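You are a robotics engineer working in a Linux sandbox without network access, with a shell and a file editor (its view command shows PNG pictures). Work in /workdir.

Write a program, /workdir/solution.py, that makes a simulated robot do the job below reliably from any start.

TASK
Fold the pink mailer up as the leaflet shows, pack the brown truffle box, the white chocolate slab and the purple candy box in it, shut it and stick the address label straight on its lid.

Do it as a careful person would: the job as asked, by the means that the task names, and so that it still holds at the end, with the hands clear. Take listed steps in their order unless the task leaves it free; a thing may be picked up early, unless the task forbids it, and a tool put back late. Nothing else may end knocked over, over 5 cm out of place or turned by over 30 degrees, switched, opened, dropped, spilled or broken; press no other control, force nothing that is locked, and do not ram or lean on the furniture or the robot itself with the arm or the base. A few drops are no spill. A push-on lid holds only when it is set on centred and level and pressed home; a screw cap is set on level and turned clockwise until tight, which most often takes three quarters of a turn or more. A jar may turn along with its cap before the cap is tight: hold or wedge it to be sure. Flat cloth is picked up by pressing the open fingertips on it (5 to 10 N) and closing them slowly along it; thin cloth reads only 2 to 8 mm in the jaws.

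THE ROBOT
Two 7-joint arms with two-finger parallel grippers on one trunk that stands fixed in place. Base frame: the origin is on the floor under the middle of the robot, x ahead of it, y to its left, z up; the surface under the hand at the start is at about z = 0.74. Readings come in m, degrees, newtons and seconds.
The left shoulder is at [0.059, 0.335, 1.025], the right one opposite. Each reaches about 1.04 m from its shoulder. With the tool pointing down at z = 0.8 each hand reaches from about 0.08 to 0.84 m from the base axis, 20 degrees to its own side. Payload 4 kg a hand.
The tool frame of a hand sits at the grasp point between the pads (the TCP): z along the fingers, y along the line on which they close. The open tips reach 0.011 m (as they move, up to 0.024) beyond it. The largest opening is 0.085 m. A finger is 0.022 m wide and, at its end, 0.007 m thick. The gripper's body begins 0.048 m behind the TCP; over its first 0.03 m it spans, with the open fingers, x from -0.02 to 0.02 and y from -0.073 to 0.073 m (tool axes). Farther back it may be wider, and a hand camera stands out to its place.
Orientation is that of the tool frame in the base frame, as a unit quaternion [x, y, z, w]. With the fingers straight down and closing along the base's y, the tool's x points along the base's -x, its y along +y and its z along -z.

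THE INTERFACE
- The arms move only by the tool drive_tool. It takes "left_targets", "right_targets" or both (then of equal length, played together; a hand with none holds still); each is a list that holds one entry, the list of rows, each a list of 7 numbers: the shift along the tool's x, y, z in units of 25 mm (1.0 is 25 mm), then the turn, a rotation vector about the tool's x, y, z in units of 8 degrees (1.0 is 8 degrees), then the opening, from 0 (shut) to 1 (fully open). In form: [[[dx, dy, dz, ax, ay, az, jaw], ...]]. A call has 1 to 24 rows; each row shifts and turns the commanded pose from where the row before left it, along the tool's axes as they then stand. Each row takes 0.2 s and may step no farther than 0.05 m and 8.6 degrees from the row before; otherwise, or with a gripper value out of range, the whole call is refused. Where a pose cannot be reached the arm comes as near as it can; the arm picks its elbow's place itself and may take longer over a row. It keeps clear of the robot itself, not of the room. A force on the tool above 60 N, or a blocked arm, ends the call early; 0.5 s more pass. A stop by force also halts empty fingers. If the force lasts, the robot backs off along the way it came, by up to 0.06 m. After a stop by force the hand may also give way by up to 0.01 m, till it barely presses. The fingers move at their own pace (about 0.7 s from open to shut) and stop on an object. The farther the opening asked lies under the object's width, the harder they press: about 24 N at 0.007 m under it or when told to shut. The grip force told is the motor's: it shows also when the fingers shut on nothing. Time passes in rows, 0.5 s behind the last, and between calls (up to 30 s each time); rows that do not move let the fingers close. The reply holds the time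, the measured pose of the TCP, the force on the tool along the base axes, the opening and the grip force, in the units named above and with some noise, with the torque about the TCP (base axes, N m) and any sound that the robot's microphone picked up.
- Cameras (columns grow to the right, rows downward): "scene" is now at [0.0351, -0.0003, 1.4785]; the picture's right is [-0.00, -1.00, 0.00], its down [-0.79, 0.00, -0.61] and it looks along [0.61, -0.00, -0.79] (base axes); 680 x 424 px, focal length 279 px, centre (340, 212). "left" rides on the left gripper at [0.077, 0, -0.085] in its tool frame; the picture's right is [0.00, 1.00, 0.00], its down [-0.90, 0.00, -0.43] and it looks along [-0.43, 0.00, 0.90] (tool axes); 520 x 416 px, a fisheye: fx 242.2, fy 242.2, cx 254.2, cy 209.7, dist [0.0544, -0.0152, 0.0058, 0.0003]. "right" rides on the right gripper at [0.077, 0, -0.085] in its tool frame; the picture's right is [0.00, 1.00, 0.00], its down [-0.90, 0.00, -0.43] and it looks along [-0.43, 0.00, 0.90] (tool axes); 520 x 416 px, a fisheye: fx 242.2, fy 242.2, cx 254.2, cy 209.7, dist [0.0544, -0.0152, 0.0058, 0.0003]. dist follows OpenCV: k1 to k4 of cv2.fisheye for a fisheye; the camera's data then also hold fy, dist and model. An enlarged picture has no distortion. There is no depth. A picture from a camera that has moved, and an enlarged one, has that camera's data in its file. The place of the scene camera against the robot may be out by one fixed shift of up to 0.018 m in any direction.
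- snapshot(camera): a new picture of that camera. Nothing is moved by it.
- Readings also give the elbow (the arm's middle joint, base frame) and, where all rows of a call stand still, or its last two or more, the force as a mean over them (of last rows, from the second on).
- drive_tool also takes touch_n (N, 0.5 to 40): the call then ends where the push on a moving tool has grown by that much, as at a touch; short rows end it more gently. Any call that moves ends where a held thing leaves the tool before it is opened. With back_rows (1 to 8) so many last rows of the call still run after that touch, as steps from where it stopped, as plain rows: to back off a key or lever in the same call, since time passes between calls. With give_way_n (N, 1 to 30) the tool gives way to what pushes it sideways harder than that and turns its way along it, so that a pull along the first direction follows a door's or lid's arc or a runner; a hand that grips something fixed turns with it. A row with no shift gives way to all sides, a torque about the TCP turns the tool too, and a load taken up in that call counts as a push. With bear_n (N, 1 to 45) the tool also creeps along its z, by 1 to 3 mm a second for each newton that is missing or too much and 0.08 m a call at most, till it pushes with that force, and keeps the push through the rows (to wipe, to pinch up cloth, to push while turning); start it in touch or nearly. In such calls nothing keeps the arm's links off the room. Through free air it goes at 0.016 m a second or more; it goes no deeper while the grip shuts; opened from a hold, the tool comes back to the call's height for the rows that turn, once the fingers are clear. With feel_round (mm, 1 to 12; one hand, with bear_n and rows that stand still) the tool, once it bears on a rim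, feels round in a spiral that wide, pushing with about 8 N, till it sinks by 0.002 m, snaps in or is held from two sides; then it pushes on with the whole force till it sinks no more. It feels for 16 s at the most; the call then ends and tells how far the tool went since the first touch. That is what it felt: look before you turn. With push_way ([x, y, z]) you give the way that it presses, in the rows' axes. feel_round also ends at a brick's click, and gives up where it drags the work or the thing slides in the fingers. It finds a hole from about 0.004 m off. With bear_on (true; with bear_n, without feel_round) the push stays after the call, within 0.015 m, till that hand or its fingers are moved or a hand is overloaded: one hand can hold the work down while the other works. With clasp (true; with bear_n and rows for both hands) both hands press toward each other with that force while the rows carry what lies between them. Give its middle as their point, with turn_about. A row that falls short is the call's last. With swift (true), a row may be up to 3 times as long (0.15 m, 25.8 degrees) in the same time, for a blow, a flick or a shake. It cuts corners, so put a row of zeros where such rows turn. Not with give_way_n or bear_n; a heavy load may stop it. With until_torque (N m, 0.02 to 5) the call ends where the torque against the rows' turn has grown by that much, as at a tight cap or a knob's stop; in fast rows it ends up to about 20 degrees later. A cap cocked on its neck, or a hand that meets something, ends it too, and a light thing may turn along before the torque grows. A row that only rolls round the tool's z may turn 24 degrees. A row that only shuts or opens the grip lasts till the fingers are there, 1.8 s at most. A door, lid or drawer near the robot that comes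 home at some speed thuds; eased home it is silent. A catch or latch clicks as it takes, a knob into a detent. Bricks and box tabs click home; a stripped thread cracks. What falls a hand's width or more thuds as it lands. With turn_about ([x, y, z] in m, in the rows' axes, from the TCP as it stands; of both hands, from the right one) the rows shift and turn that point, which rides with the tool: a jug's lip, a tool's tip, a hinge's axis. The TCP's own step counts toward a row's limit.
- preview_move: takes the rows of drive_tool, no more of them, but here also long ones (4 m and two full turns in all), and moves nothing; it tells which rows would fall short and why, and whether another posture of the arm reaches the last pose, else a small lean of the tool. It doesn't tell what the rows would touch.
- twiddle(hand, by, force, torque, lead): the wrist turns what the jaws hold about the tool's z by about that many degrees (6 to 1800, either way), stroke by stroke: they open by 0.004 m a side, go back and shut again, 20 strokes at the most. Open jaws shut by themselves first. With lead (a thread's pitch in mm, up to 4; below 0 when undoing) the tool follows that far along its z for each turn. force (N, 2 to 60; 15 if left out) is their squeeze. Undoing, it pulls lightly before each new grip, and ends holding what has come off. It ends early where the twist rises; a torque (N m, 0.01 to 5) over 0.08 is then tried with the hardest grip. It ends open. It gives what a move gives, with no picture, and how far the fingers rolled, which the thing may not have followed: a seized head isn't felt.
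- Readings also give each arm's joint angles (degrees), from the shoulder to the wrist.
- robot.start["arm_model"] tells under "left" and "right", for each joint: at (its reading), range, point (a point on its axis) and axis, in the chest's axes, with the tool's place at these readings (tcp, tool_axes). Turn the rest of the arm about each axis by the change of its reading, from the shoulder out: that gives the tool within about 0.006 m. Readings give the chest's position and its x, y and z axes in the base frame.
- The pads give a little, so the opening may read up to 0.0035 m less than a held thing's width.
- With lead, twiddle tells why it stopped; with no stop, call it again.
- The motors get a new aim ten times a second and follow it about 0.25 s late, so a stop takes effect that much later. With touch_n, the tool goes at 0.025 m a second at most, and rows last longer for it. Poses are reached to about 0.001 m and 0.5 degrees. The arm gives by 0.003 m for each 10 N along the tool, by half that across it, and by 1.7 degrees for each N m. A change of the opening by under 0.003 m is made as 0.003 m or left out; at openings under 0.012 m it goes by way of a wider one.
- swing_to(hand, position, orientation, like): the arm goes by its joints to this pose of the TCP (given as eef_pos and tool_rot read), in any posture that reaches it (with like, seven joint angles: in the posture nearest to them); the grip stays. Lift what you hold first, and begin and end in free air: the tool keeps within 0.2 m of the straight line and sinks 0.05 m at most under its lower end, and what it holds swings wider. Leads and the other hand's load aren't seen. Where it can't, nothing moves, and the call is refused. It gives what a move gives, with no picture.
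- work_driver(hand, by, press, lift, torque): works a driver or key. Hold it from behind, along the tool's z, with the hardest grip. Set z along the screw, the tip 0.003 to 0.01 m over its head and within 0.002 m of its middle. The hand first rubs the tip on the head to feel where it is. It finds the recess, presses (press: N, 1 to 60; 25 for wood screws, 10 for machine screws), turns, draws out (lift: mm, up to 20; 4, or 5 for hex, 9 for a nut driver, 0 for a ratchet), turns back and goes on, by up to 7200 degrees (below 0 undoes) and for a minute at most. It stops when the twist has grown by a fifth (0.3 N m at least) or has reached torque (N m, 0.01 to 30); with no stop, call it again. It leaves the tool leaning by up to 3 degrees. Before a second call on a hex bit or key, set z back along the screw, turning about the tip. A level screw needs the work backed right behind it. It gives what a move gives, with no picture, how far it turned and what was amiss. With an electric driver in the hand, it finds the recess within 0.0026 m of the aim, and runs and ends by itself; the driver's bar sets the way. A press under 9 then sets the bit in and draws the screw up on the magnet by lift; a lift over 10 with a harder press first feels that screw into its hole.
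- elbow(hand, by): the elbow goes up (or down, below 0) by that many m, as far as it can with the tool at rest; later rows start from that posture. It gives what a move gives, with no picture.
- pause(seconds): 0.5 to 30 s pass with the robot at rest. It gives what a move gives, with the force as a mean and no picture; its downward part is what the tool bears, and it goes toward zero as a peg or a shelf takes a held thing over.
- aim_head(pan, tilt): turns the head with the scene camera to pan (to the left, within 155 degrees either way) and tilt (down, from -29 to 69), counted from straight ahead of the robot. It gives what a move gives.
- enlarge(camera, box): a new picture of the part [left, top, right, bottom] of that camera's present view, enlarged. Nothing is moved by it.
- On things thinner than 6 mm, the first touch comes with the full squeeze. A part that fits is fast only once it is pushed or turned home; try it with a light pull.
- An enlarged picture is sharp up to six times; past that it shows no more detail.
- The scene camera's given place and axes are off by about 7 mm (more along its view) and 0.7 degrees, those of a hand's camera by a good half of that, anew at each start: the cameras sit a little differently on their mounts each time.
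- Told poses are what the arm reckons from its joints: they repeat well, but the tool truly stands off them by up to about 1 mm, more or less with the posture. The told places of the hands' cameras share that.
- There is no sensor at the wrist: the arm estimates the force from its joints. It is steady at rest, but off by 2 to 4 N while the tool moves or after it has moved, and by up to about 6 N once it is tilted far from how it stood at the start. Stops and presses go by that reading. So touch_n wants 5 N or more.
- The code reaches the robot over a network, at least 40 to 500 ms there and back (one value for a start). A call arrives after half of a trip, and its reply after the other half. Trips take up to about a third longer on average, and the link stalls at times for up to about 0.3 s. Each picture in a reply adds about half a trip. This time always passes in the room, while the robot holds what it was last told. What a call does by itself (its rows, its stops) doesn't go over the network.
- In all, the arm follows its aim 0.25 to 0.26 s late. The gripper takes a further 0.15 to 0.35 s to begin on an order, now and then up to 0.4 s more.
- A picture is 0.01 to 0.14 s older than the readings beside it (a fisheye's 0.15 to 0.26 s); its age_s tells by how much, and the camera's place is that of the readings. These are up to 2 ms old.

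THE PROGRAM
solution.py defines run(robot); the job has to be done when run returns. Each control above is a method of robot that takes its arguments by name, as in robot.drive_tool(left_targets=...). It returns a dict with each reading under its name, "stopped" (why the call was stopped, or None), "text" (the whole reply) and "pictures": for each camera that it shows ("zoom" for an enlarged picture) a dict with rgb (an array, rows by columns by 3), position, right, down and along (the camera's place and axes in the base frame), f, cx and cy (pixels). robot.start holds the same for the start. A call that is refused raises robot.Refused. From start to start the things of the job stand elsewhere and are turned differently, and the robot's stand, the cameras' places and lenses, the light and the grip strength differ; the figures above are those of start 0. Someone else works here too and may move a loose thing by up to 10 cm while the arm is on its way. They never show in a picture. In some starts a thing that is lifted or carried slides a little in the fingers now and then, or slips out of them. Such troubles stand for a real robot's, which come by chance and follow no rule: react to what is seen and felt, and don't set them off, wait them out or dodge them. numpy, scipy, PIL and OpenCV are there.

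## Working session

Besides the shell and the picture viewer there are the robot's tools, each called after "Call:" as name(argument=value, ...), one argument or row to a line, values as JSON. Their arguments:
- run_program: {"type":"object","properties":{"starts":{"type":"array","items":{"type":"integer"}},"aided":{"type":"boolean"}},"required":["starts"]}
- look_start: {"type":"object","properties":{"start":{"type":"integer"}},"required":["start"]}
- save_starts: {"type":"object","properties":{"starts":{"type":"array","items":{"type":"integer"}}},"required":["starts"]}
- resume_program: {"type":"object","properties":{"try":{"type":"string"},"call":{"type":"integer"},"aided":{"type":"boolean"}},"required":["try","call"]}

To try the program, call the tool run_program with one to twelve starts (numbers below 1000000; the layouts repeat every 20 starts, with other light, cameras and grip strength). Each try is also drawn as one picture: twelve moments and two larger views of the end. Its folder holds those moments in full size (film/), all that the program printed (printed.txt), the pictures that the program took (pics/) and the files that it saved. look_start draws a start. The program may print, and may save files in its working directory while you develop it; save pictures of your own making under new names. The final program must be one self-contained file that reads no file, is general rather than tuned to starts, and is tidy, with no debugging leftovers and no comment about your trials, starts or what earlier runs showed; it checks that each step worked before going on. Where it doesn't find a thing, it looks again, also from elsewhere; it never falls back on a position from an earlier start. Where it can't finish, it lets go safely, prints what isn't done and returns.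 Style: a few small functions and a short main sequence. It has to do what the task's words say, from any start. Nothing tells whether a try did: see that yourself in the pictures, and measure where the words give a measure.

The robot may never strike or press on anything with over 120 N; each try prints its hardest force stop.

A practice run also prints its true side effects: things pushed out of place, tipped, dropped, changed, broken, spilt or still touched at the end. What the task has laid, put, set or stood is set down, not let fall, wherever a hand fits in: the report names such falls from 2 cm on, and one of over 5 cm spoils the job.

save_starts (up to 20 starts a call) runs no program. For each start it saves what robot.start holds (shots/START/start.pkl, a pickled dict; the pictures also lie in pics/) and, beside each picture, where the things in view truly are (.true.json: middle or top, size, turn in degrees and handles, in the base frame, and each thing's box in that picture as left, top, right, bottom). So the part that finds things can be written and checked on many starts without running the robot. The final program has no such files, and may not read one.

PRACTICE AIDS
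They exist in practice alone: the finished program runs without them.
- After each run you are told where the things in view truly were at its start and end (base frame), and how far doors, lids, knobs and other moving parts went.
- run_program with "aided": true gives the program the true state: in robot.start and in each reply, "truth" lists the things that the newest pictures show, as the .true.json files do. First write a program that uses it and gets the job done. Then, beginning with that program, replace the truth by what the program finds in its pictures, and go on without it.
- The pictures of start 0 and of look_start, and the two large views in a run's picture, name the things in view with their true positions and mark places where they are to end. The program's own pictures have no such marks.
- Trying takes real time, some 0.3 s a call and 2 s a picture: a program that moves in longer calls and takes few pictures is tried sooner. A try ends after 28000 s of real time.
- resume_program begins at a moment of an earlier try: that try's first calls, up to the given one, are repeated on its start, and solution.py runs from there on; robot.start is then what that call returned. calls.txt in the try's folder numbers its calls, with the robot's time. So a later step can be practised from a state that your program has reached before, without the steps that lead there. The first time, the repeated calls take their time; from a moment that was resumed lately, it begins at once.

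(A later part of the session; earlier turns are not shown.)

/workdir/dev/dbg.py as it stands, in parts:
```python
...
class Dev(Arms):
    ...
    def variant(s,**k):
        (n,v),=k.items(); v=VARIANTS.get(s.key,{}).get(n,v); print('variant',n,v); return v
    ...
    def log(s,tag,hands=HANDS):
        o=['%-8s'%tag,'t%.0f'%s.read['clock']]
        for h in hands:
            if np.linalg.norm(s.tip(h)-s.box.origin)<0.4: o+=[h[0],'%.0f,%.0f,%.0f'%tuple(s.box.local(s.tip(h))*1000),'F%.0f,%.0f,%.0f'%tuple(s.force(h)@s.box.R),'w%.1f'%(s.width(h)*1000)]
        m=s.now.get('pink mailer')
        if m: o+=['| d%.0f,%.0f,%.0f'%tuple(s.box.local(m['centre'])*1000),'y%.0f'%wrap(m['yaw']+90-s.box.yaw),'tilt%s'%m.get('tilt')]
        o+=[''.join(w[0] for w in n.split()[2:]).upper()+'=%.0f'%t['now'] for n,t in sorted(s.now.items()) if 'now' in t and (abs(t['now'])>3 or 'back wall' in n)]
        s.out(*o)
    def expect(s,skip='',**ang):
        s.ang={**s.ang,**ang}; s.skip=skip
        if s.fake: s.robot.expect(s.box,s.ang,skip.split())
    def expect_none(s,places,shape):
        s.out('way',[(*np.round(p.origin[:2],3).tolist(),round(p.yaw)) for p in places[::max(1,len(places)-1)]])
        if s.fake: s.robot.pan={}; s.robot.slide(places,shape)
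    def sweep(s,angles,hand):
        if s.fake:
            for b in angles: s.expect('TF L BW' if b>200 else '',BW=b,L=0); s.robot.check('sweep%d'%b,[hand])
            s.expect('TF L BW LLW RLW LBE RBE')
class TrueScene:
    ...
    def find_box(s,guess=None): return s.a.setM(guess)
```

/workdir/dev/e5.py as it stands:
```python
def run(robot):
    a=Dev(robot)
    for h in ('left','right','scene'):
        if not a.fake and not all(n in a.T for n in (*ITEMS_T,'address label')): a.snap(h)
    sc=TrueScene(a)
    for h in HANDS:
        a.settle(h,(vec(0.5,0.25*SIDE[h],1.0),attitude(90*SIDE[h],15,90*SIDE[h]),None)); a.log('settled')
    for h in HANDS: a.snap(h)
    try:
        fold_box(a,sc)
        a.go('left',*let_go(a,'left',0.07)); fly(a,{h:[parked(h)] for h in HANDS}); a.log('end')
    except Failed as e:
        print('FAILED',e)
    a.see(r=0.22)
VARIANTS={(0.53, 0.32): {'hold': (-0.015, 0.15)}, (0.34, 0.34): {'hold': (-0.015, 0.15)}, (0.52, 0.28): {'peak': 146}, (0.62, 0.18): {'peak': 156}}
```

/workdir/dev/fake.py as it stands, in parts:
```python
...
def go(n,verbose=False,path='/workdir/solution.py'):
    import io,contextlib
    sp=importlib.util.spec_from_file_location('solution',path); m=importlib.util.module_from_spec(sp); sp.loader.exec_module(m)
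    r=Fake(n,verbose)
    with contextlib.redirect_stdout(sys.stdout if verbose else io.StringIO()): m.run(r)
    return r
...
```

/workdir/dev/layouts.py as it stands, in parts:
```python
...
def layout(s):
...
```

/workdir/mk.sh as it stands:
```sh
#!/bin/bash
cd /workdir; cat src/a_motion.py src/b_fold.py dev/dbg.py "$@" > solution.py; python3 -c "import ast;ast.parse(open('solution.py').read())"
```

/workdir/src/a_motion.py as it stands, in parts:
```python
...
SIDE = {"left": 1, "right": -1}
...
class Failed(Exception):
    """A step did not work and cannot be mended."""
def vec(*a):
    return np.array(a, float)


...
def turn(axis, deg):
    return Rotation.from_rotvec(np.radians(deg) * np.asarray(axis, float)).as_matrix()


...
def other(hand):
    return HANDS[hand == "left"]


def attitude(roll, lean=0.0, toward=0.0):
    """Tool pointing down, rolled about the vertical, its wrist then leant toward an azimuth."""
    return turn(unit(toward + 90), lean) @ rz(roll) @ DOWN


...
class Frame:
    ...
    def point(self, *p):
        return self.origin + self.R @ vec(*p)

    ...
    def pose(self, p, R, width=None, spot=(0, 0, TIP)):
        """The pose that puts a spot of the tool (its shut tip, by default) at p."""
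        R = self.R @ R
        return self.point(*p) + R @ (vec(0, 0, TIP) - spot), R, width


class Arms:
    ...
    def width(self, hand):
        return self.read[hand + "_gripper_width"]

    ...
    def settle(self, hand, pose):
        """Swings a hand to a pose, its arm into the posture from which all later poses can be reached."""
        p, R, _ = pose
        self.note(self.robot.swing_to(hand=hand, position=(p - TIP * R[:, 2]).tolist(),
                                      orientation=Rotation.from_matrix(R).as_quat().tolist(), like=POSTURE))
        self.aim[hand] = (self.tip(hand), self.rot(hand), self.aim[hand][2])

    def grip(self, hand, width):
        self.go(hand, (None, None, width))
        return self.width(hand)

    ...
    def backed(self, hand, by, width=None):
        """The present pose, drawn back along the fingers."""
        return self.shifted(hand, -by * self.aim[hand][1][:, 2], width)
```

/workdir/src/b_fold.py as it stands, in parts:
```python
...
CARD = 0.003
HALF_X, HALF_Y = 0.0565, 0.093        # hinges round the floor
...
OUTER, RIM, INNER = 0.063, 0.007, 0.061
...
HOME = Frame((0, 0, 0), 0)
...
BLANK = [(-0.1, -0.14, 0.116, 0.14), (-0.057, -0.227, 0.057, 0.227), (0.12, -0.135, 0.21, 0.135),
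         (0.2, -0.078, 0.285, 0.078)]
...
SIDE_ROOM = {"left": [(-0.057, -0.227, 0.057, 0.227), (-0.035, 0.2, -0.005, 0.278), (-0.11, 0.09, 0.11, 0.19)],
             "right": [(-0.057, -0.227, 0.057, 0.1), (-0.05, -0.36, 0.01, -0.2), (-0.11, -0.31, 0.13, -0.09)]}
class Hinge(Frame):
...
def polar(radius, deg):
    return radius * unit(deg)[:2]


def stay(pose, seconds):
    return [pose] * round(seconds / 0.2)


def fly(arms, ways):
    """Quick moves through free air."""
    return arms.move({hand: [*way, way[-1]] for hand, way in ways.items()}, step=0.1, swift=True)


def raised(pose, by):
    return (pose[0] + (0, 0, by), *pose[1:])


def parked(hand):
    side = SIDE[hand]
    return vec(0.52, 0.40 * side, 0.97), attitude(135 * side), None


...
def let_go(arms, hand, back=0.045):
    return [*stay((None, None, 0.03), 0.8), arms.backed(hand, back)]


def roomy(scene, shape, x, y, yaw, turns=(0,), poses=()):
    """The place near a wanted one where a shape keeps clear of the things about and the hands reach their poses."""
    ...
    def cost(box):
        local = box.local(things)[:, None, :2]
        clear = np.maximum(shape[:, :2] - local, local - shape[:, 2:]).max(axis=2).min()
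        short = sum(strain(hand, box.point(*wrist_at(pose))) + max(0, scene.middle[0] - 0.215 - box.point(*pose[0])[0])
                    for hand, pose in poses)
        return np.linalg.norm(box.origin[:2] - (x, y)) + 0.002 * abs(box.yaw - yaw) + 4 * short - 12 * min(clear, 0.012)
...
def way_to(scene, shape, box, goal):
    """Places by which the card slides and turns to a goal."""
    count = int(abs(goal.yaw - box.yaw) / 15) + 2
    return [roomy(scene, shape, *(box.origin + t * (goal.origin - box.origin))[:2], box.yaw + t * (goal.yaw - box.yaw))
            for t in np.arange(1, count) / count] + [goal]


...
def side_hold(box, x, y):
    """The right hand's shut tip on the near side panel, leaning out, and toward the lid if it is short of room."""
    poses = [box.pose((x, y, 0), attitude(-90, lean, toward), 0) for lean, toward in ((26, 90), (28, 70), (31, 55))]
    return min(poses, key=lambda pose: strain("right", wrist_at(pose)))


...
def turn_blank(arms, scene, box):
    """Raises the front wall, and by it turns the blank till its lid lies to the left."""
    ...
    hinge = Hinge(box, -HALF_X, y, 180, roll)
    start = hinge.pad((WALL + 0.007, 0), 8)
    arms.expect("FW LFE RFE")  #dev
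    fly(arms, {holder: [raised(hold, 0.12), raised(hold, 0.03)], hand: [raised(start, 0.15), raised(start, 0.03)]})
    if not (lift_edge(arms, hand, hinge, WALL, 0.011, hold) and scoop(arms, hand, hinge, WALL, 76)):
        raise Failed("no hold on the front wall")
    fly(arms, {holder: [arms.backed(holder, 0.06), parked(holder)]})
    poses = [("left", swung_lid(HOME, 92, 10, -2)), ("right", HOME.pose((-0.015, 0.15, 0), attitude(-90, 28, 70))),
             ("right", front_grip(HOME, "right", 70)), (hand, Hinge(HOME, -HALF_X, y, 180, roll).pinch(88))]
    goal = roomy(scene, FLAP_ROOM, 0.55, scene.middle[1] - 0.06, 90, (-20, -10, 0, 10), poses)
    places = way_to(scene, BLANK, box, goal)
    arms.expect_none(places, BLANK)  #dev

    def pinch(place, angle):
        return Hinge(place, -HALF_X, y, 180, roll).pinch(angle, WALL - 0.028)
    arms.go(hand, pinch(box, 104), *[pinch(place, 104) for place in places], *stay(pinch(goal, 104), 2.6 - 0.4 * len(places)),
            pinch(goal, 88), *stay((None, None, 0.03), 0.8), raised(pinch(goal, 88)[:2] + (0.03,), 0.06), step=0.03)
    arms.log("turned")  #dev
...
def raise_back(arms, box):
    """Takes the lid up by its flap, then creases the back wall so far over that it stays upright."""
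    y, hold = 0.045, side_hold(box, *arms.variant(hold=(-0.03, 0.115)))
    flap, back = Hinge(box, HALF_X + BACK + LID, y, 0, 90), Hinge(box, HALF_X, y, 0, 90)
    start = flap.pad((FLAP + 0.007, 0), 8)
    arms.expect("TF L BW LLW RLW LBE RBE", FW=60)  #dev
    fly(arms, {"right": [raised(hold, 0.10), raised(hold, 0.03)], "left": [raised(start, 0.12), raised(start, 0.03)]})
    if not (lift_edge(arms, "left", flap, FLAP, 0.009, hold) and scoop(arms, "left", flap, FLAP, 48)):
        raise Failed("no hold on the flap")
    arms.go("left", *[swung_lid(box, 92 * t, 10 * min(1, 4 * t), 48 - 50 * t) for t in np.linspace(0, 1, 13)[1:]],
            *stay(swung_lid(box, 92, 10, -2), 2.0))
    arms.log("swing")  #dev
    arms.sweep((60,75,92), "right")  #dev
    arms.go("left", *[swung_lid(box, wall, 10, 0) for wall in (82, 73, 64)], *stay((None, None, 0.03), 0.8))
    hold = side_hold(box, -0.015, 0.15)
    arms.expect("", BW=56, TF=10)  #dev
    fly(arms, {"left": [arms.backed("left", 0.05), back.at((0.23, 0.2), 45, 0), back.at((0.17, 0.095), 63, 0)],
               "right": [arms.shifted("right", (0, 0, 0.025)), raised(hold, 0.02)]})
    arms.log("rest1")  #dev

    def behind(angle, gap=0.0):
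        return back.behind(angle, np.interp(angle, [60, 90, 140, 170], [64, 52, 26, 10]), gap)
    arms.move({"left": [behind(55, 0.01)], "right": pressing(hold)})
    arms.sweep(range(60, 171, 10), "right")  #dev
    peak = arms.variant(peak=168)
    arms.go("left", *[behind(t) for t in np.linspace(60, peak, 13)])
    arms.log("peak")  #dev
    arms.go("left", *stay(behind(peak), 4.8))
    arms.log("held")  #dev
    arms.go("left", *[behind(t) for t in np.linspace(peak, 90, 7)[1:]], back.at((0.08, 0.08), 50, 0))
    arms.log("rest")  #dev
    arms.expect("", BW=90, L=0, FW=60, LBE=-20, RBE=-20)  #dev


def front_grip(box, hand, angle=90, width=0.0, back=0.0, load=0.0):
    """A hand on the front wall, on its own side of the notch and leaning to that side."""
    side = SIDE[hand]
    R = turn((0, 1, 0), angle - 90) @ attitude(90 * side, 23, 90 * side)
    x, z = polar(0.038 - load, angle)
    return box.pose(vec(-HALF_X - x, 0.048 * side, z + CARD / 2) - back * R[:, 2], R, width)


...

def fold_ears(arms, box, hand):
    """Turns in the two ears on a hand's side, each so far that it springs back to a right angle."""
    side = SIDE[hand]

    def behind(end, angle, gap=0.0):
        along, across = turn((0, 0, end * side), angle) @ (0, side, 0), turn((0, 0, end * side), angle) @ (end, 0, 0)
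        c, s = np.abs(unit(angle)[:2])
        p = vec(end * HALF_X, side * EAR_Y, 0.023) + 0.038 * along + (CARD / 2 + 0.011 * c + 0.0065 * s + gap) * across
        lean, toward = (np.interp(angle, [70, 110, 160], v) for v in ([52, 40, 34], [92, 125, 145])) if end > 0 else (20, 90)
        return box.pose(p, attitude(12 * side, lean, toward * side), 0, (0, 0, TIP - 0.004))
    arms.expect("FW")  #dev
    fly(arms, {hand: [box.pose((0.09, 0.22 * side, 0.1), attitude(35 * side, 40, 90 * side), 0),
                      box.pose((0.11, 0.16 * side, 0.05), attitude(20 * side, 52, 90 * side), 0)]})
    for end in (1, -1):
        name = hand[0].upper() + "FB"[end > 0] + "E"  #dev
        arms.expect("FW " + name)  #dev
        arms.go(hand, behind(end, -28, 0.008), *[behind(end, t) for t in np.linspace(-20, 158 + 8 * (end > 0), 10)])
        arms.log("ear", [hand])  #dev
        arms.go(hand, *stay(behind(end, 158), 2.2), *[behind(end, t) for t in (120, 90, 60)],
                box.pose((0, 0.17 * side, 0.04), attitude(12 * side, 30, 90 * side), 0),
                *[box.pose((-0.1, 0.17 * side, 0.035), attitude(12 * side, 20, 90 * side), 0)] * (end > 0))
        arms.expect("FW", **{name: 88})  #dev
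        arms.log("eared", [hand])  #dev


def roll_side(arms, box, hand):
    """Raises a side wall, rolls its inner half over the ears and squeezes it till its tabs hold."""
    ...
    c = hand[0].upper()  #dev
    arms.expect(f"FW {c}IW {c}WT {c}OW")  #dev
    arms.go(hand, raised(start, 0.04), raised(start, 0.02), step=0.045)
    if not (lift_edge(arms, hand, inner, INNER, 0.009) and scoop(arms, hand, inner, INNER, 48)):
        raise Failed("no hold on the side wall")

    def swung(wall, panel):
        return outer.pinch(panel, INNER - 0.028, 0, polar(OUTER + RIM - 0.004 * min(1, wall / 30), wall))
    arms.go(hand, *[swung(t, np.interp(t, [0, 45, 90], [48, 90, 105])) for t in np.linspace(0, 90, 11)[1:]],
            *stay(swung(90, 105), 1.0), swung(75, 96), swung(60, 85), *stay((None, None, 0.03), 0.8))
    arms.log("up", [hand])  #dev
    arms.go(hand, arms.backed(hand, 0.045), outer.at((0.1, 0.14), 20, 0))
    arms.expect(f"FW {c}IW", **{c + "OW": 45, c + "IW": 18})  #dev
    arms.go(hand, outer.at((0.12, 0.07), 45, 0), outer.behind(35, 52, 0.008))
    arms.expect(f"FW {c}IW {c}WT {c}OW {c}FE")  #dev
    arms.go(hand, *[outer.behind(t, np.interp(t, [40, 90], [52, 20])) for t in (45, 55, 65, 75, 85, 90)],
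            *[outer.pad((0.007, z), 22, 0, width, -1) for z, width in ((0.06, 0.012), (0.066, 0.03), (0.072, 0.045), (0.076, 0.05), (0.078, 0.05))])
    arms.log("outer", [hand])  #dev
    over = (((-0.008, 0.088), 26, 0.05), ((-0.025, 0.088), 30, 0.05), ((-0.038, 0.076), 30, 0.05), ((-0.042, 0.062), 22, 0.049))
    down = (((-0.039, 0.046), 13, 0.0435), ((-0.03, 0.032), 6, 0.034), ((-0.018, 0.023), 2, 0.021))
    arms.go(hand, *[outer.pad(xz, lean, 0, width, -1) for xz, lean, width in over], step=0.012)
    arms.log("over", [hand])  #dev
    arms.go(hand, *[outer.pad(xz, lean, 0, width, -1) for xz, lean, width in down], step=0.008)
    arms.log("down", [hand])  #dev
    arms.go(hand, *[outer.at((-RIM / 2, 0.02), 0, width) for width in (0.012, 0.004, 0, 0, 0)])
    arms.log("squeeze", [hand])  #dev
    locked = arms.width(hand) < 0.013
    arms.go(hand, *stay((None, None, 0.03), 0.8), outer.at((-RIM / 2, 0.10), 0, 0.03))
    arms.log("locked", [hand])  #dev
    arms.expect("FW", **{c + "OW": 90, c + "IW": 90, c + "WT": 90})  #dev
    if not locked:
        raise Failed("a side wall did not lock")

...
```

```bash
cd /workdir
cat runs/034_start11/calls.txt | cut -c1-100 | sed -n 1,200p | awk '{printf "%s:%s:%s  ", $1,$2,$3} END {print ""}'; ls runs/034_start19/film; cat dev/sheet.py; sed -n 1,200p dev/fake.py
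```

```text
1:1.2:s  2:1.6:s  3:6.4:s  4:10.5:s  5:10.8:s  6:11.2:s  7:14.9:s  8:16.2:s  9:19.2:s  10:23.6:s  11:26.4:s  12:32.7:s  13:33.9:s  14:37.2:s  15:38.6:s  16:42.1:s  17:46.1:s  18:51.2:s  19:54.7:s  20:57.3:s  21:58.9:s  22:62.3:s  23:67.9:s  24:71.3:s  25:75.9:s  26:78.7:s  27:81.9:s  28:85.6:s  29:88.2:s  30:92.8:s  31:98.5:s  32:100.2:s  33:103.3:s  34:107.4:s  35:109.3:s  36:110.7:s  37:113.7:s  38:117.5:s  39:123.1:s  40:125.3:s  41:126.9:s  42:129.3:s  43:132.3:s  44:134.7:s  45:136.9:s  46:138.8:s  47:141.3:s  48:144.0:s  49:146.3:s  50:149.2:s  51:149.5:s  
00_0s.png
01_1s.png
02_16s.png
03_22s.png
04_28s.png
05_35s.png
06_48s.png
07_53s.png
08_59s.png
09_64s.png
10_77s.png
11_77s.png
import sys,glob,cv2,numpy as np
d=sorted(glob.glob('runs/*'))[-1] if len(sys.argv)<2 or sys.argv[1]=='-' else sorted(glob.glob('runs/'+sys.argv[1]+'*'))[-1]
f=[x for x in sorted(glob.glob(d+'/pics/*.png')) if '/000_' not in x]
sel=sys.argv[2] if len(sys.argv)>2 else '1:'
f=eval('f['+sel+']') if ':' in sel else [f[int(i)] for i in sel.split(',')]
cols=int(sys.argv[3]) if len(sys.argv)>3 else 3
w=int(sys.argv[4]) if len(sys.argv)>4 else 440; h=int(w*0.66)
ims=[]
for x in f:
    im=cv2.imread(x); k=min(w/im.shape[1],h/im.shape[0]); im=cv2.resize(im,None,fx=k,fy=k,interpolation=cv2.INTER_AREA)
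    o=np.zeros((h,w,3),np.uint8); o[:im.shape[0],:im.shape[1]]=im[:h,:w]
    cv2.putText(o,x.split('/')[-1][:-4],(3,14),0,0.5,(0,255,255),1); ims.append(o)
while len(ims)%cols: ims.append(np.zeros((h,w,3),np.uint8))
cv2.imwrite('pics/s.png',np.vstack([np.hstack(ims[i:i+cols]) for i in range(0,len(ims),cols)]))
print(d,len(f))
"""Offline stand-in for the robot: kinematics, clearances, time. usage: python3 dev/fake.py starts [-v]"""
import sys,pickle,inspect,importlib.util,numpy as np
sys.path.insert(0,'/workdir/dev')
from scipy.spatial.transform import Rotation as Rot
import kin
from layouts import layout,ITEMS
V=lambda *a:np.array(a,float)
def rz(d): return Rot.from_euler('z',d,degrees=True).as_matrix()
def ry(d): return Rot.from_euler('y',d,degrees=True).as_matrix()
def ext(w): return float(np.interp(w,[0,.02,.034,.05,.065,.075,.085],[.024,.0238,.023,.0208,.0176,.0147,.011]))
_c={}
def hand_boxes(w):
    k=round(w,3)
    if k in _c: return _c[k]
    e=ext(w); f=w/0.085; B=[]
    def box(n,x0,x1,y0,y1,z0,z1): B.append((n,V((x0+x1)/2,(y0+y1)/2,(z0+z1)/2),np.eye(3),np.abs(V(x1-x0,y1-y0,z1-z0))/2))
    def link(hx,a,b,r):
        d=V(0,b[0]-a[0],b[1]-a[1]); L=np.linalg.norm(d); d/=L; x=V(1,0,0)
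        B.append(('link',V(0,(a[0]+b[0])/2,(a[1]+b[1])/2),np.stack([x,np.cross(d,x),d],1),V(hx,r,L/2+r)))
    for s in (1,-1):
        box('tip',-.011,.011,s*w/2,s*(w/2+.0065),e-.0375,e); box('tip',-.008,.008,s*w/2,s*(w/2+.0125),e-.04,e-.007)
        box('knuckle',-.014,.014,s*(w/2+.002),s*(w/2+.028),e-.054,e-.04)
        k2=(s*(.056+.009*f**.6),-.063-.025*f)
        link(.014,(s*(w/2+.024),e-.049),k2,.0065); link(.019,(s*(w/2+.0075),e-.044),(s*.013,-.079),.006); link(.008,k2,(s*.031,-.085),.007)
    box('palm',-.02,.02,-.04,.04,-.1,-.065); box('palm',-.015,.015,-.022,.022,-.07,-.049)
    for a in (0,45):
        B.append(('body',V(0,0,-.15),rz(a),V(.034,.034,.05))); B.append(('wrist',V(0,0,-.28),rz(a),V(.04,.04,.08)))
    box('block',-.056,-.03,-.016,.016,-.121,-.083); box('cam',.06,.097,-.014,.014,-.117,-.083); box('cam',.03,.07,-.006,.006,-.127,-.1); box('cam',.03,.078,-.046,.046,-.17,-.135)
    _c[k]=([b[0] for b in B],np.array([b[1] for b in B]),np.array([b[2] for b in B]),np.array([b[3] for b in B])); return _c[k]
_g=np.array([(x,y,z) for x in (-1,0,1) for y in (-1,0,1) for z in (-1,-.5,0,.5,1) if max(abs(x),abs(y),abs(z))==1],float)
def world(p,R,w):
    n,c,Q,s=hand_boxes(w); return n,p+c@R.T,R@Q,s
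def pts(B): n,c,Q,s=B; return c[:,None]+np.einsum('bij,bpj->bpi',Q,_g[None]*s[:,None])
def dist(B,P):
    """distance of every box to the nearest of the points"""
    n,c,Q,s=B; d=np.abs(np.einsum('bpi,bij->bpj',P[None]-c[:,None],Q))-s[:,None]
    return (np.linalg.norm(np.maximum(d,0),axis=2)+np.minimum(d.max(2),0)).min(1)
def one(c,size,yaw): return ['x'],V(*c)[None],rz(yaw)[None],V(*size)[None]/2
def gap(A,B):
    PA=pts(A); d=np.minimum(dist(A,pts(B).reshape(-1,3)),[dist(B,p).min() for p in PA]) if len(B[0])==1 else dist(A,pts(B).reshape(-1,3))
    i=d.argmin(); return d[i],A[0][i]
def poly_pts(poly,h=0.006):
    import cv2
    poly=np.array(poly,np.float32); lo,hi=poly.min(0),poly.max(0)
    P=[(x,y) for x in np.arange(lo[0],hi[0],0.011) for y in np.arange(lo[1],hi[1],0.011) if cv2.pointPolygonTest(poly,(float(x),float(y)),False)>0]
    for a,b in zip(poly,np.roll(poly,-1,0)):
        P+=list(np.linspace(a,b,int(np.linalg.norm(b-a)/h)+2))
    return np.c_[np.array(P),np.zeros(len(P))]
def rect(l,w): return [(0,-w),(l,-w),(l,w),(0,w)]
# name: parent, origin in parent, outward azimuth in parent, outline (x outward)
PAN={'FW':(None,(-.0565,0),180,rect(.0625,.09)),'BW':(None,(.0565,0),0,rect(.0635,.09)),'L':('BW',(.0635,0),0,rect(.109,.082)),'TF':('L',(.109,0),0,[(0,-.078),(.04,-.078),(.056,-.062),(.056,.062),(.04,.078),(0,.078)])}
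for c,s in (('L',1),('R',-1)):
    ear=lambda k:[(0,k*.0025),(.05,k*.0025),(.05,k*.0445),(.028,k*.058),(0,k*.0595)]
    PAN[c+'FE']=('FW',(0,-s*.09),-90*s,ear(s)); PAN[c+'BE']=('BW',(0,s*.09),90*s,ear(-s))
    PAN[c+'LW']=('L',(0,s*.082),90*s,[(0,-s*.002),(.035,-s*.022),(.053,-s*.048),(.053,-s*.084),(0,-s*.102)])
    PAN[c+'OW']=(None,(0,s*.093),90*s,rect(.063,.0565)); PAN[c+'WT']=(c+'OW',(.063,0),0,rect(.007,.054)); PAN[c+'IW']=(c+'WT',(.007,0),0,rect(.062,.052))
PP={k:poly_pts(v[3]) for k,v in PAN.items()}
def panels(origin,yaw,ang):
    T={None:(V(*origin)+(0,0,.0015),rz(yaw))}; out={}
    for k,(par,o,az,_) in PAN.items():
        p,R=T[par]; T[k]=(p+R@V(*o,0),R@rz(az)@ry(-ang.get(k,0))); out[k]=T[k][0]+PP[k]@T[k][1].T
    return out
class Refused(Exception): pass
class Fake:
    Refused=Refused; fake=True
    def __init__(s,n,verbose=False):
        s.start=pickle.load(open(f'/workdir/shots/{n%20}/start.pkl','rb')); s.T=layout(n%20); s.start['truth']=list(s.T.values()); s.v=verbose; s.n=n
        s.t=0; s.q={}; s.p={}; s.R={}; s.w={}; s.warn={}; s.pan={}; s.calls=0; s.off=set(); s.log=[]
        for h in ('left','right'):
            s.q[h]=V(*s.start[h+'_joint angles']); s.p[h]=V(*s.start[h+'_eef_pos']); s.R[h]=Rot.from_quat(s.start[h+'_tool_rot']).as_matrix(); s.w[h]=0.085
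        s.obs={k:one(s.T[k]['centre'],np.maximum(s.T[k]['size'],.002),s.T[k]['yaw']) for k in (*ITEMS,'label feeder','address label')}
        b=s.T['parcel board']['centre']; s.obs['leaflet']=one((b[0]+.29,b[1]-.03,.89),(.04,.36,.3),0)
    def expect(s,box,ang,skip=()):
        s.pan={k:v for k,v in panels(box.origin,box.yaw,ang).items() if k not in skip}
    def slide(s,places,shape):
        sh=np.array(shape)
        for k,B in s.obs.items():
            if k in s.off or k=='address label': continue
            P=pts(B).reshape(-1,3)
            for p in places:
                l=p.local(P)[:,None,:2]; s.flag(s.where(),'card-'+k,np.maximum(sh[:,:2]-l,l-sh[:,2:]).max(2).min()*1000,6)
    def where(s):
        f=[x for x in inspect.stack(0) if x.filename.endswith('solution.py') and x.function not in ('move','go','fly','grip','note','<listcomp>','run','<dictcomp>','<lambda>','expect_none','sweep','fold_box')]
        return '/'.join(f'{x.function}:{x.lineno}' for x in f[::-1][-2:]) or 'top:%d'%[x for x in inspect.stack(0) if x.function in ('run','fold_box')][0].lineno
    def flag(s,w,key,val,lim):
        if val<lim: s.warn[w,key]=min(val,s.warn.get((w,key),9e9))
    def reply(s):
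        r=dict(stopped=None,text='',clock=s.t,truth=list(s.T.values()),pictures={})
        for h in s.p:
            r.update({h+'_eef_pos':s.p[h].copy(),h+'_tool_rot':Rot.from_matrix(s.R[h]).as_quat(),h+'_contact_force':[0,0,20],h+'_moment':[0,0,0],h+'_gripper_width':max(s.w[h],.003),h+'_joint angles':s.q[h].copy()})
        return r
    def pause(s,seconds): s.t+=seconds+.2; return s.reply()
    def snapshot(s,camera): r=s.reply(); r['pictures']={camera:s.start['pictures'][camera]}; s.t+=.3; return r
    def enlarge(s,camera,box): return s.reply()
    def swing_to(s,hand,position,orientation,like):
        s.p[hand]=V(*position); s.R[hand]=Rot.from_quat(orientation).as_matrix(); s.q[hand],e=kin.ik(hand,s.p[hand],s.R[hand],like); s.t+=3; s.flag(s.where(),'swing IK',-e*1000,-2); return s.reply()
    def aim_head(s,pan,tilt): return s.reply()
    def check(s,w,hands):
        W={h:world(s.p[h],s.R[h],s.w[h]) for h in s.p}
        if np.linalg.norm(s.p['left']-s.p['right'])<.45:
            d,n=gap(W['left'],W['right']); d2,n2=gap(W['right'],W['left']); s.flag(w,f'hands {n}/{n2}',min(d,d2)*1000,8)
        J={h:kin.fk(h,s.q[h])[2] for h in s.p}
        seg=lambda h:np.vstack([np.linspace(J[h][3],J[h][5],8),np.linspace(J[h][5],J[h][6],4)])
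        s.flag(w,'arms',np.linalg.norm(seg('left')[:,None]-seg('right')[None],axis=2).min()*1000,135)
        for h in hands:
            q=s.q[h]; lo,hi=np.array(kin.AM[h]['range']).T; m=np.minimum(q-lo,hi-q)
            s.flag(w,f'{h} j{m.argmin()+1} margin',m.min(),4); s.flag(w,f'{h} j2',q[1],8); s.flag(w,f'{h} j4',q[3],20)
            s.flag(w,f'{h} elbow z',J[h][3][2]*1000,900)
            P=pts(W[h]); z=P[:,:,2].min(1); body=[i for i,n in enumerate(W[h][0]) if n!='tip']
            s.flag(w,f'{h} low',(z[body].min()-.751)*1000,3)
            for k,B in s.obs.items():
                if k not in s.off and np.linalg.norm(B[1][0]-s.p[h])<.4:
                    d,n=gap(W[h],B); s.flag(w,f'{h} {n}-{k}',d*1000,10)
            for k,Pp in s.pan.items():
                if np.linalg.norm(Pp.mean(0)-s.p[h])<.3:
                    d=dist(W[h],Pp)-.0015
                    if np.ptp(Pp[:,2])<.001 and Pp[0,2]<.752: d=d+9*np.array([n=='tip' for n in W[h][0]])
                    i=d.argmin(); s.flag(w,f'{h} {W[h][0][i]}-{k}',d[i]*1000,2.5)
    def drive_tool(s,left_targets=None,right_targets=None,swift=False,touch_n=None,**o):
        T={h:t[0] for h,t in (('left',left_targets),('right',right_targets)) if t}; w=s.where(); s.calls+=1
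        n=len(next(iter(T.values()))); assert 1<=n<=24 and all(len(t)==n for t in T.values())
        for i in range(n):
            dt=.2; moved=[]
            for h,t in T.items():
                r=V(*t[i]); d=r[:3]*.025; a=r[3:6]*8; k=3 if swift else 1
                assert np.linalg.norm(d)<=.05*k+1e-9 and np.linalg.norm(a)<=8.6*k and 0<=r[6]<=1,(w,r)
                if np.abs(r[:6]).max()<1e-9:
                    if abs(r[6]*.085-s.w[h])>1e-4 and n==1: dt=.9
                    if abs(r[6]*.085-s.w[h])<1e-4: continue
                moved.append(h)
                s.p[h]=s.p[h]+s.R[h]@d; s.R[h]=s.R[h]@Rot.from_rotvec(a,degrees=True).as_matrix(); s.w[h]=r[6]*.085
                q,e=kin.ik(h,s.p[h],s.R[h],s.q[h],it=25); s.flag(w,f'{h} IK',-e*1000,-2)
                dt=max(dt,np.abs(q-s.q[h]).max()/60); s.q[h]=q
                if touch_n: dt=max(dt,np.linalg.norm(d)/.025)
            s.t+=dt
            if moved: s.check(w,moved)
        s.t+=.7; s.log.append((w,s.t,{h:s.q[h].round().astype(int).tolist() for h in T}))
        if s.v: print(s.calls,'%.0f'%s.t,*s.log[-1][::2])
        return s.reply()
def go(n,verbose=False,path='/workdir/solution.py'):
    import io,contextlib
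    sp=importlib.util.spec_from_file_location('solution',path); m=importlib.util.module_from_spec(sp); sp.loader.exec_module(m)
    r=Fake(n,verbose)
    with contextlib.redirect_stdout(sys.stdout if verbose else io.StringIO()): m.run(r)
    return r
def _job(n):
    r=go(n,'-v' in sys.argv); return n,r.t,r.warn
if __name__=='__main__':
    import multiprocessing as mp
    starts=range(20) if sys.argv[1]=='all' else [int(x) for x in sys.argv[1].split(',')]
    with mp.Pool(2) as pool: res=pool.map(_job,starts,1) if len(starts)>1 else [_job(starts[0])]
    print('time',[int(t) for n,t,w in res]); A={}
    import re
    for n,t,w in res:
        bad=0
        for (wh,k),v in w.items():
            A.setdefault((wh if '-l' in sys.argv else re.sub(r':\d+','',wh),k),{}).setdefault(n,[]).append((v,wh))
            bad+='IK' in k and v<-60 or 'j2' in k and v<-20
            if bad>1: break
    for (w,k),l in list(A.items())[:40]:
        o=sorted((min(v),n) for n,v in l.items())
        print(o[0][0][1],'|',k,'%.0f'%o[0][0][0],[n for v,n in o] if len(l)<len(res) else 'ALL')
```

```bash
cd /workdir && python3 -c "
import cv2,numpy as np
ims=[cv2.imread('runs/034_start19/film/'+n) for n in ('07_53s.png','08_59s.png')]+[cv2.imread('runs/034_start11/film/'+n) for n in sorted(__import__('os').listdir('runs/034_start11/film'))[8:10]]
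print([i.shape for i in ims])
ims=[cv2.resize(i,(560,int(560*i.shape[0]/i.shape[1]))) for i in ims]
cv2.imwrite('pics/s.png',np.vstack([np.hstack(ims[:2]),np.hstack(ims[2:])]))"
```

```text
[(400, 640, 3), (400, 640, 3), (400, 640, 3), (400, 640, 3)]
```

View /workdir/pics/s.png

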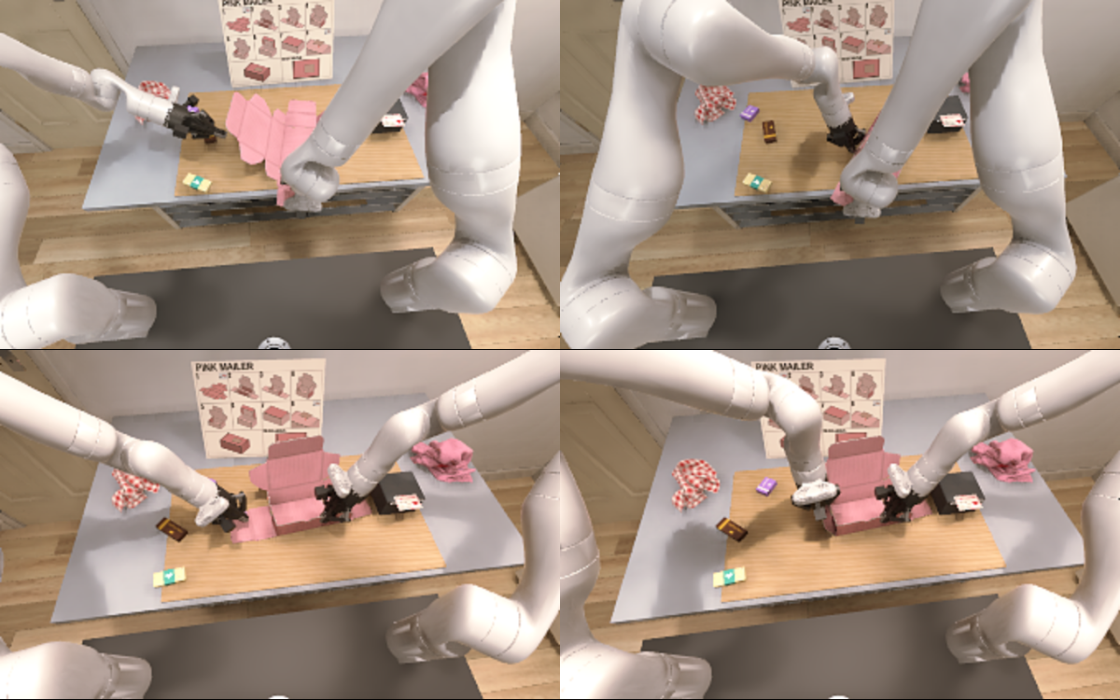

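```bash
cd /workdir && python3 - <<'E'
s=open('src/b_fold.py').read()
s=s.replace("max(0, scene.middle[0] - 0.215 - box.point(*pose[0])[0])","3 * max(0, scene.middle[0] - 0.205 - box.point(*pose[0])[0])")
# back wall
s=s.replace("""    y, hold = 0.045, side_hold(box, *arms.variant(hold=(-0.03, 0.115)))
""","""    y, hold = 0.045, side_hold(box, -0.015, 0.15)
""")
old=s[s.index("    hold = side_hold(box, -0.015, 0.15)\n    arms.expect(\"\", BW=56"):s.index("def front_grip(")]
new='''    arms.expect("", BW=56, TF=10)  #dev
    fly(arms, {"left": [arms.backed("left", 0.05), back.at((0.23, 0.2), 45, 0), back.at((0.17, 0.095), 63, 0)]})
    arms.log("rest1")  #dev

    def behind(angle, gap=0.0):
        return back.behind(angle, np.interp(angle, [60, 90, 140, 170], [64, 52, 26, 10]), gap, np.interp(angle, [70, 125], [0.059, 0.05]))
    arms.sweep(range(60, 171, 10), "right")  #dev
    arms.go("left", behind(55, 0.01), *[behind(t) for t in (*range(60, 140, 10), *range(140, 169, 4))])
    arms.log("peak")  #dev
    peak = arms.variant(peak=180)
    arms.go("left", *[behind(t) for t in np.linspace(168, peak, 7)], *stay(behind(peak), 3.4))
    arms.log("held")  #dev
    arms.go("left", *[behind(t) for t in np.linspace(peak, 90, 7)[1:]], back.at((0.08, 0.08), 50, 0))
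    arms.log("rest")  #dev
    arms.expect("", BW=90, L=0, FW=60, LBE=-30, RBE=-30)  #dev


'''
s=s.replace(old,new)
old=s[s.index("def front_grip("):s.index("def fold_ears(")]
new='''def front_grip(box, angle=90, width=0.0, back=0.0):
    """The right hand on the front wall, on its own side of the notch and leaning to that side."""
    R = turn((0, 1, 0), angle - 90) @ attitude(-90, 23, -90)
    x, z = polar(0.038, angle)
    return box.pose(vec(-HALF_X - x, -0.048, z + CARD / 2) - back * R[:, 2], R, width)


def side_grip(box, width=0.0, back=0.0):
    """The left hand astride the left wall."""
    return box.pose((-0.025, HALF_Y - RIM / 2, 0.026 + back), attitude(0), width)


def carry_for(arms, scene, box, worker, grip):
    """Slides the box in one hand's grip to where the other hand has room to work, and holds it down there."""
    side, hand = SIDE[worker], other(worker)
    poses = [(hand, grip(HOME)), (worker, HOME.pose((0.02, 0.06 * side, 0.02), attitude(0, 34, 145 * side))),
             (worker, HOME.pose((-0.09, 0.12 * side, 0.02), attitude(0, 20, 90 * side))),
             (worker, HOME.pose((-0.02, 0.08 * side, 0.1), attitude(0, 14, -90 * side)))]
    goal = roomy(scene, SIDE_ROOM[worker], 0.45, scene.middle[1] + 0.035 - 0.055 * side, 6 * side, (0, 9 * side, -6 * side), poses)
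    shape = BLANK[:2] if worker == "left" else SIDE_ROOM[worker][:1]
    places = way_to(scene, shape, box, goal)
    arms.expect_none(places, shape)  #dev
    arms.go(hand, *[grip(place) for place in places], raised(grip(goal), -0.008), step=0.03)
    arms.log("carried")  #dev
    return goal


def take_front(arms, scene, box):
    fly(arms, {"left": [box.pose((0.24, 0.06, 0.16), attitude(90, 25, 0), 0)],
               "right": [arms.backed("right", 0.07), front_grip(box, 64, 0.04, 0.08), front_grip(box, 64, 0.04, 0.045)]})
    arms.settle("left", parked("left"))
    arms.expect("FW")  #dev
    arms.log("before")  #dev
    arms.go("right", front_grip(box, 64, 0.04), *stay(front_grip(box, 64), 1.0))
    arms.log("pinch")  #dev
    if arms.width("right") < 0.0015:
        raise Failed("no hold on the front wall")
    return carry_for(arms, scene, box, "left", front_grip)


def take_side(arms, scene, box):
    arms.expect("FW LOW LWT LIW LFE LBE")  #dev
    arms.go("left", side_grip(box, 0.03, 0.07), side_grip(box, 0.03), *stay(side_grip(box), 0.8), step=0.02)
    arms.log("astride")  #dev
    if not 0.008 < arms.width("left") < 0.012:
        raise Failed("no hold on the left wall")
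    arms.go("right", *let_go(arms, "right", 0.06))
    fly(arms, {"right": [box.pose((-0.03, -0.2, 0.14), attitude(-20, 20, -90), 0)]})
    return carry_for(arms, scene, box, "right", side_grip)


def right_back_wall(arms, box):
    """Pushes the back wall upright, so that its ear fits under the rim of the side wall."""
    def at(x, y, z):
        return box.pose((x, y, z), attitude(-30, 50, 60), 0)
    arms.expect("FW BW L")  #dev
    arms.go("left", box.pose((0.04, 0.19, 0.05), attitude(0, 45, 85), 0), at(0.1, 0.14, 0.055), at(0.09, 0.076, 0.055))
    arms.go("left", at(0.062, 0.076, 0.055), at(0.062, 0.076, 0.055), at(0.085, 0.076, 0.055), step=0.01)
    arms.log("nudged")  #dev
    arms.go("left", at(0.1, 0.15, 0.06))


'''
s=s.replace(old,new)
s=s.replace('("right", front_grip(HOME, "right", 70))','("right", front_grip(HOME, 64))')
old=s[s.index("    arms.go(hand, *[outer.at((-RIM / 2, 0.02), 0, width) for width in (0.012"):]
new='''    tilt, drag = arms.variant(squeeze=(-3, 0.004))
    arms.go(hand, *[outer.at((-RIM / 2, 0.02), tilt, width) for width in (0.012, 0.004, 0, 0, 0)])
    arms.log("squeeze", [hand])  #dev
    arms.go(hand, outer.at((-RIM / 2, 0.02 - drag), tilt, 0), outer.at((-RIM / 2, 0.02 - 2 * drag), tilt, 0))
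    arms.log("drag", [hand])  #dev
    locked = arms.width(hand) < 0.013
    arms.go(hand, *stay((None, None, 0.03), 0.8), outer.at((-RIM / 2, 0.10), 0, 0.03))
    arms.log("locked", [hand])  #dev
    arms.expect("FW", **{c + "OW": 90, c + "IW": 90, c + "WT": 90})  #dev
    locked = arms.fake or arms.now["pink mailer's " + hand + " outer wall"]["now"] > 85 if False else locked  #dev
    if not locked:
        raise Failed("a side wall did not lock")


def fold_box(arms, scene):
    box = scene.find_box(turn_blank(arms, scene, scene.find_box()))
    raise_back(arms, box)
    box = scene.find_box(take_front(arms, scene, scene.find_box(box)))
    fold_ears(arms, box, "left")
    return fold_rest(arms, scene, box)


def fold_rest(arms, scene, box):
    right_back_wall(arms, box)
    roll_side(arms, scene.find_box(box), "left")
    box = scene.find_box(take_side(arms, scene, scene.find_box(box)))
    fold_ears(arms, box, "right")
    roll_side(arms, scene.find_box(box), "right")
    return scene.find_box(box)
'''
s=s.replace(old,new)
s=s.replace("""    locked = arms.fake or arms.now["pink mailer's " + hand + " outer wall"]["now"] > 85 if False else locked  #dev
""","""    locked = arms.fake or arms.angle(c + "OW") > 85 or arms.angle(c + "WT") > 70  #dev
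""")
open('src/b_fold.py','w').write(s)
d=open('dev/dbg.py').read()
d=d.replace("    def expect(s,skip=''","""    def angle(s,k): return ([t['now'] for n,t in s.now.items() if 'now' in t and ''.join(w[0] for w in n.split()[2:]).upper()==k]+[0])[0]
    def expect(s,skip=''""")
open('dev/dbg.py','w').write(d)
e=open('dev/e5.py').read()
e=e[:e.index('VARIANTS=')]
open('dev/e5.py','w').write(e)
f=open('dev/fake.py').read()
f=f.replace("h+'_gripper_width':max(s.w[h],.003)","h+'_gripper_width':max(s.w[h],.0092)")
open('dev/fake.py','w').write(f)
E
./mk.sh dev/e5.py && time python3 dev/fake.py all
```

```text
time [197, 196, 198, 194, 198, 197, 198, 200, 197, 194, 198, 195, 198, 198, 193, 198, 197, 196, 199, 193]
turn_blank:322/lift_edge:278 | left low 1 [4, 6, 7, 10, 15, 16, 18, 0, 2, 5, 8, 9, 12, 13, 17]
fold_rest:509/right_back_wall:426 | left j7 margin 0 [13, 16, 17, 15, 0, 2, 8, 19, 14, 12, 4, 9, 10]
fold_rest:509/right_back_wall:427 | left tip-LBE -1 ALL
fold_rest:509/right_back_wall:427 | left tip-LLW -2 ALL
fold_rest:513/roll_side:470 | arms 104 ALL
fold_rest:513/roll_side:470 | hands wrist/wrist -12 ALL
turn_blank:322/lift_edge:278 | right low 1 [1, 3, 11, 14, 19]
turn_blank:322/lift_edge:278 | right link-BW 1 [1, 19]
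raise_back:348 | arms 110 [11, 3]
sweep60 | arms 110 [11, 3]
sweep75 | arms 110 [11, 3]
sweep92 | arms 110 [11, 3]
raise_back:346/scoop:290 | left knuckle-brown truffle box 2 [4]
raise_back:346/scoop:290 | left knuckle-white chocolate slab 5 [6]
take_front:403 | right wrist-leaflet 5 [7]
fold_rest:509/right_back_wall:426 | left IK -39 [16, 13]
fold_rest:510/roll_side:475 | left elbow z 893 [13, 15]
roll_side:465/scoop:290 | left link-white chocolate slab 6 [14]
fold_rest:512/fold_ears:448 | right j4 margin 2 [14]
top:593 | right link-TF 2 [14]
turn_blank:322/lift_edge:278 | left link-BW 1 [17]
turn_blank:329 | card-brown truffle box 6 [19]
raise_back:346/lift_edge:278 | left tip-brown truffle box -9 [19]
raise_back:346/scoop:290 | left tip-brown truffle box -9 [19]
real	1m22.365s
user	2m37.033s
sys	0m5.374s
```

```bash
cd /workdir && python3 - <<'E'
s=open('src/b_fold.py').read()
s=s.replace("scene.middle[0] - 0.205","scene.middle[0] - 0.212")
s=s.replace("90, (-20, -10, 0, 10), poses)","90, (-30, -20, -10, 0, 10, 20), poses)")
s=s.replace("attitude(-30, 50, 60), 0)","attitude(-8, 46, 58), 0)")
s=s.replace("""at(0.1, 0.14, 0.055), at(0.09, 0.076, 0.055))
    arms.go("left", at(0.062, 0.076, 0.055), at(0.062, 0.076, 0.055), at(0.085, 0.076, 0.055), step=0.01)""","""at(0.1, 0.14, 0.045), at(0.09, 0.076, 0.045))
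    arms.go("left", at(0.064, 0.076, 0.045), at(0.064, 0.076, 0.045), at(0.085, 0.076, 0.045), step=0.01)""")
s=s.replace("0.026 + back), attitude(0), width)","0.026 + back), attitude(0, 12, 180), width)")
s=s.replace("""[48, 90, 105])) for t in np.linspace(0, 90, 11)[1:]],
            *stay(swung(90, 105), 1.0), swung(75, 96), swung(60, 85)""","""[48, 82, 94])) for t in np.linspace(0, 90, 11)[1:]],
            *stay(swung(90, 94), 1.0), swung(75, 86), swung(60, 76)""")
open('src/b_fold.py','w').write(s)
E
./mk.sh dev/e5.py && time python3 dev/fake.py all
```

```text
time [193, 192, 194, 190, 194, 193, 195, 196, 193, 190, 194, 191, 194, 195, 189, 194, 193, 193, 195, 189]
turn_blank:322/lift_edge:278 | left low 1 [4, 6, 7, 10, 15, 16, 18, 0, 2, 5, 8, 9, 12, 13, 17]
fold_rest:509/right_back_wall:427 | left tip-LBE -0 ALL
turn_blank:322/lift_edge:278 | right low 1 [1, 3, 11, 14, 19]
turn_blank:322/lift_edge:278 | right link-BW 1 [1, 19]
raise_back:348 | arms 110 [11, 3]
sweep60 | arms 110 [11, 3]
sweep75 | arms 110 [11, 3]
sweep92 | arms 110 [11, 3]
raise_back:346/scoop:290 | left knuckle-brown truffle box 2 [19, 4]
raise_back:346/scoop:290 | left knuckle-white chocolate slab 5 [6]
take_front:403 | right wrist-leaflet 5 [7]
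roll_side:465/scoop:290 | left link-white chocolate slab 6 [14]
fold_rest:512/fold_ears:448 | right j4 margin 2 [14]
top:593 | right link-TF 2 [14]
turn_blank:322/lift_edge:278 | left link-BW 1 [17]
raise_back:346/scoop:290 | left link-brown truffle box 10 [19]
raise_back:354 | left j4 16 [19]
real	1m19.530s
user	2m33.761s
sys	0m3.176s
```

```bash
cd /workdir && python3 - <<'E'
import sys; sys.path.insert(0,'dev')
from layouts import layout
import numpy as np
print({n:tuple(np.round(layout(n)['brown truffle box']['centre'][:2],2).tolist()) for n in range(20)})
E
echo "VARIANTS={(0.53, 0.32): {'squeeze': (0, 0.004)}, (0.34, 0.34): {'squeeze': (-3, 0.0)}, (0.52, 0.28): {'peak': 170}}" >> solution.py
```

```text
{0: (0.52, 0.28), 1: (0.33, 0.26), 2: (0.59, 0.25), 3: (0.34, 0.17), 4: (0.53, 0.32), 5: (0.34, 0.3), 6: (0.65, 0.33), 7: (0.34, 0.34), 8: (0.47, 0.42), 9: (0.64, 0.34), 10: (0.5, 0.34), 11: (0.44, 0.26), 12: (0.35, 0.33), 13: (0.41, 0.32), 14: (0.3, 0.22), 15: (0.56, 0.28), 16: (0.48, 0.36), 17: (0.38, 0.23), 18: (0.59, 0.26), 19: (0.62, 0.18)}
```

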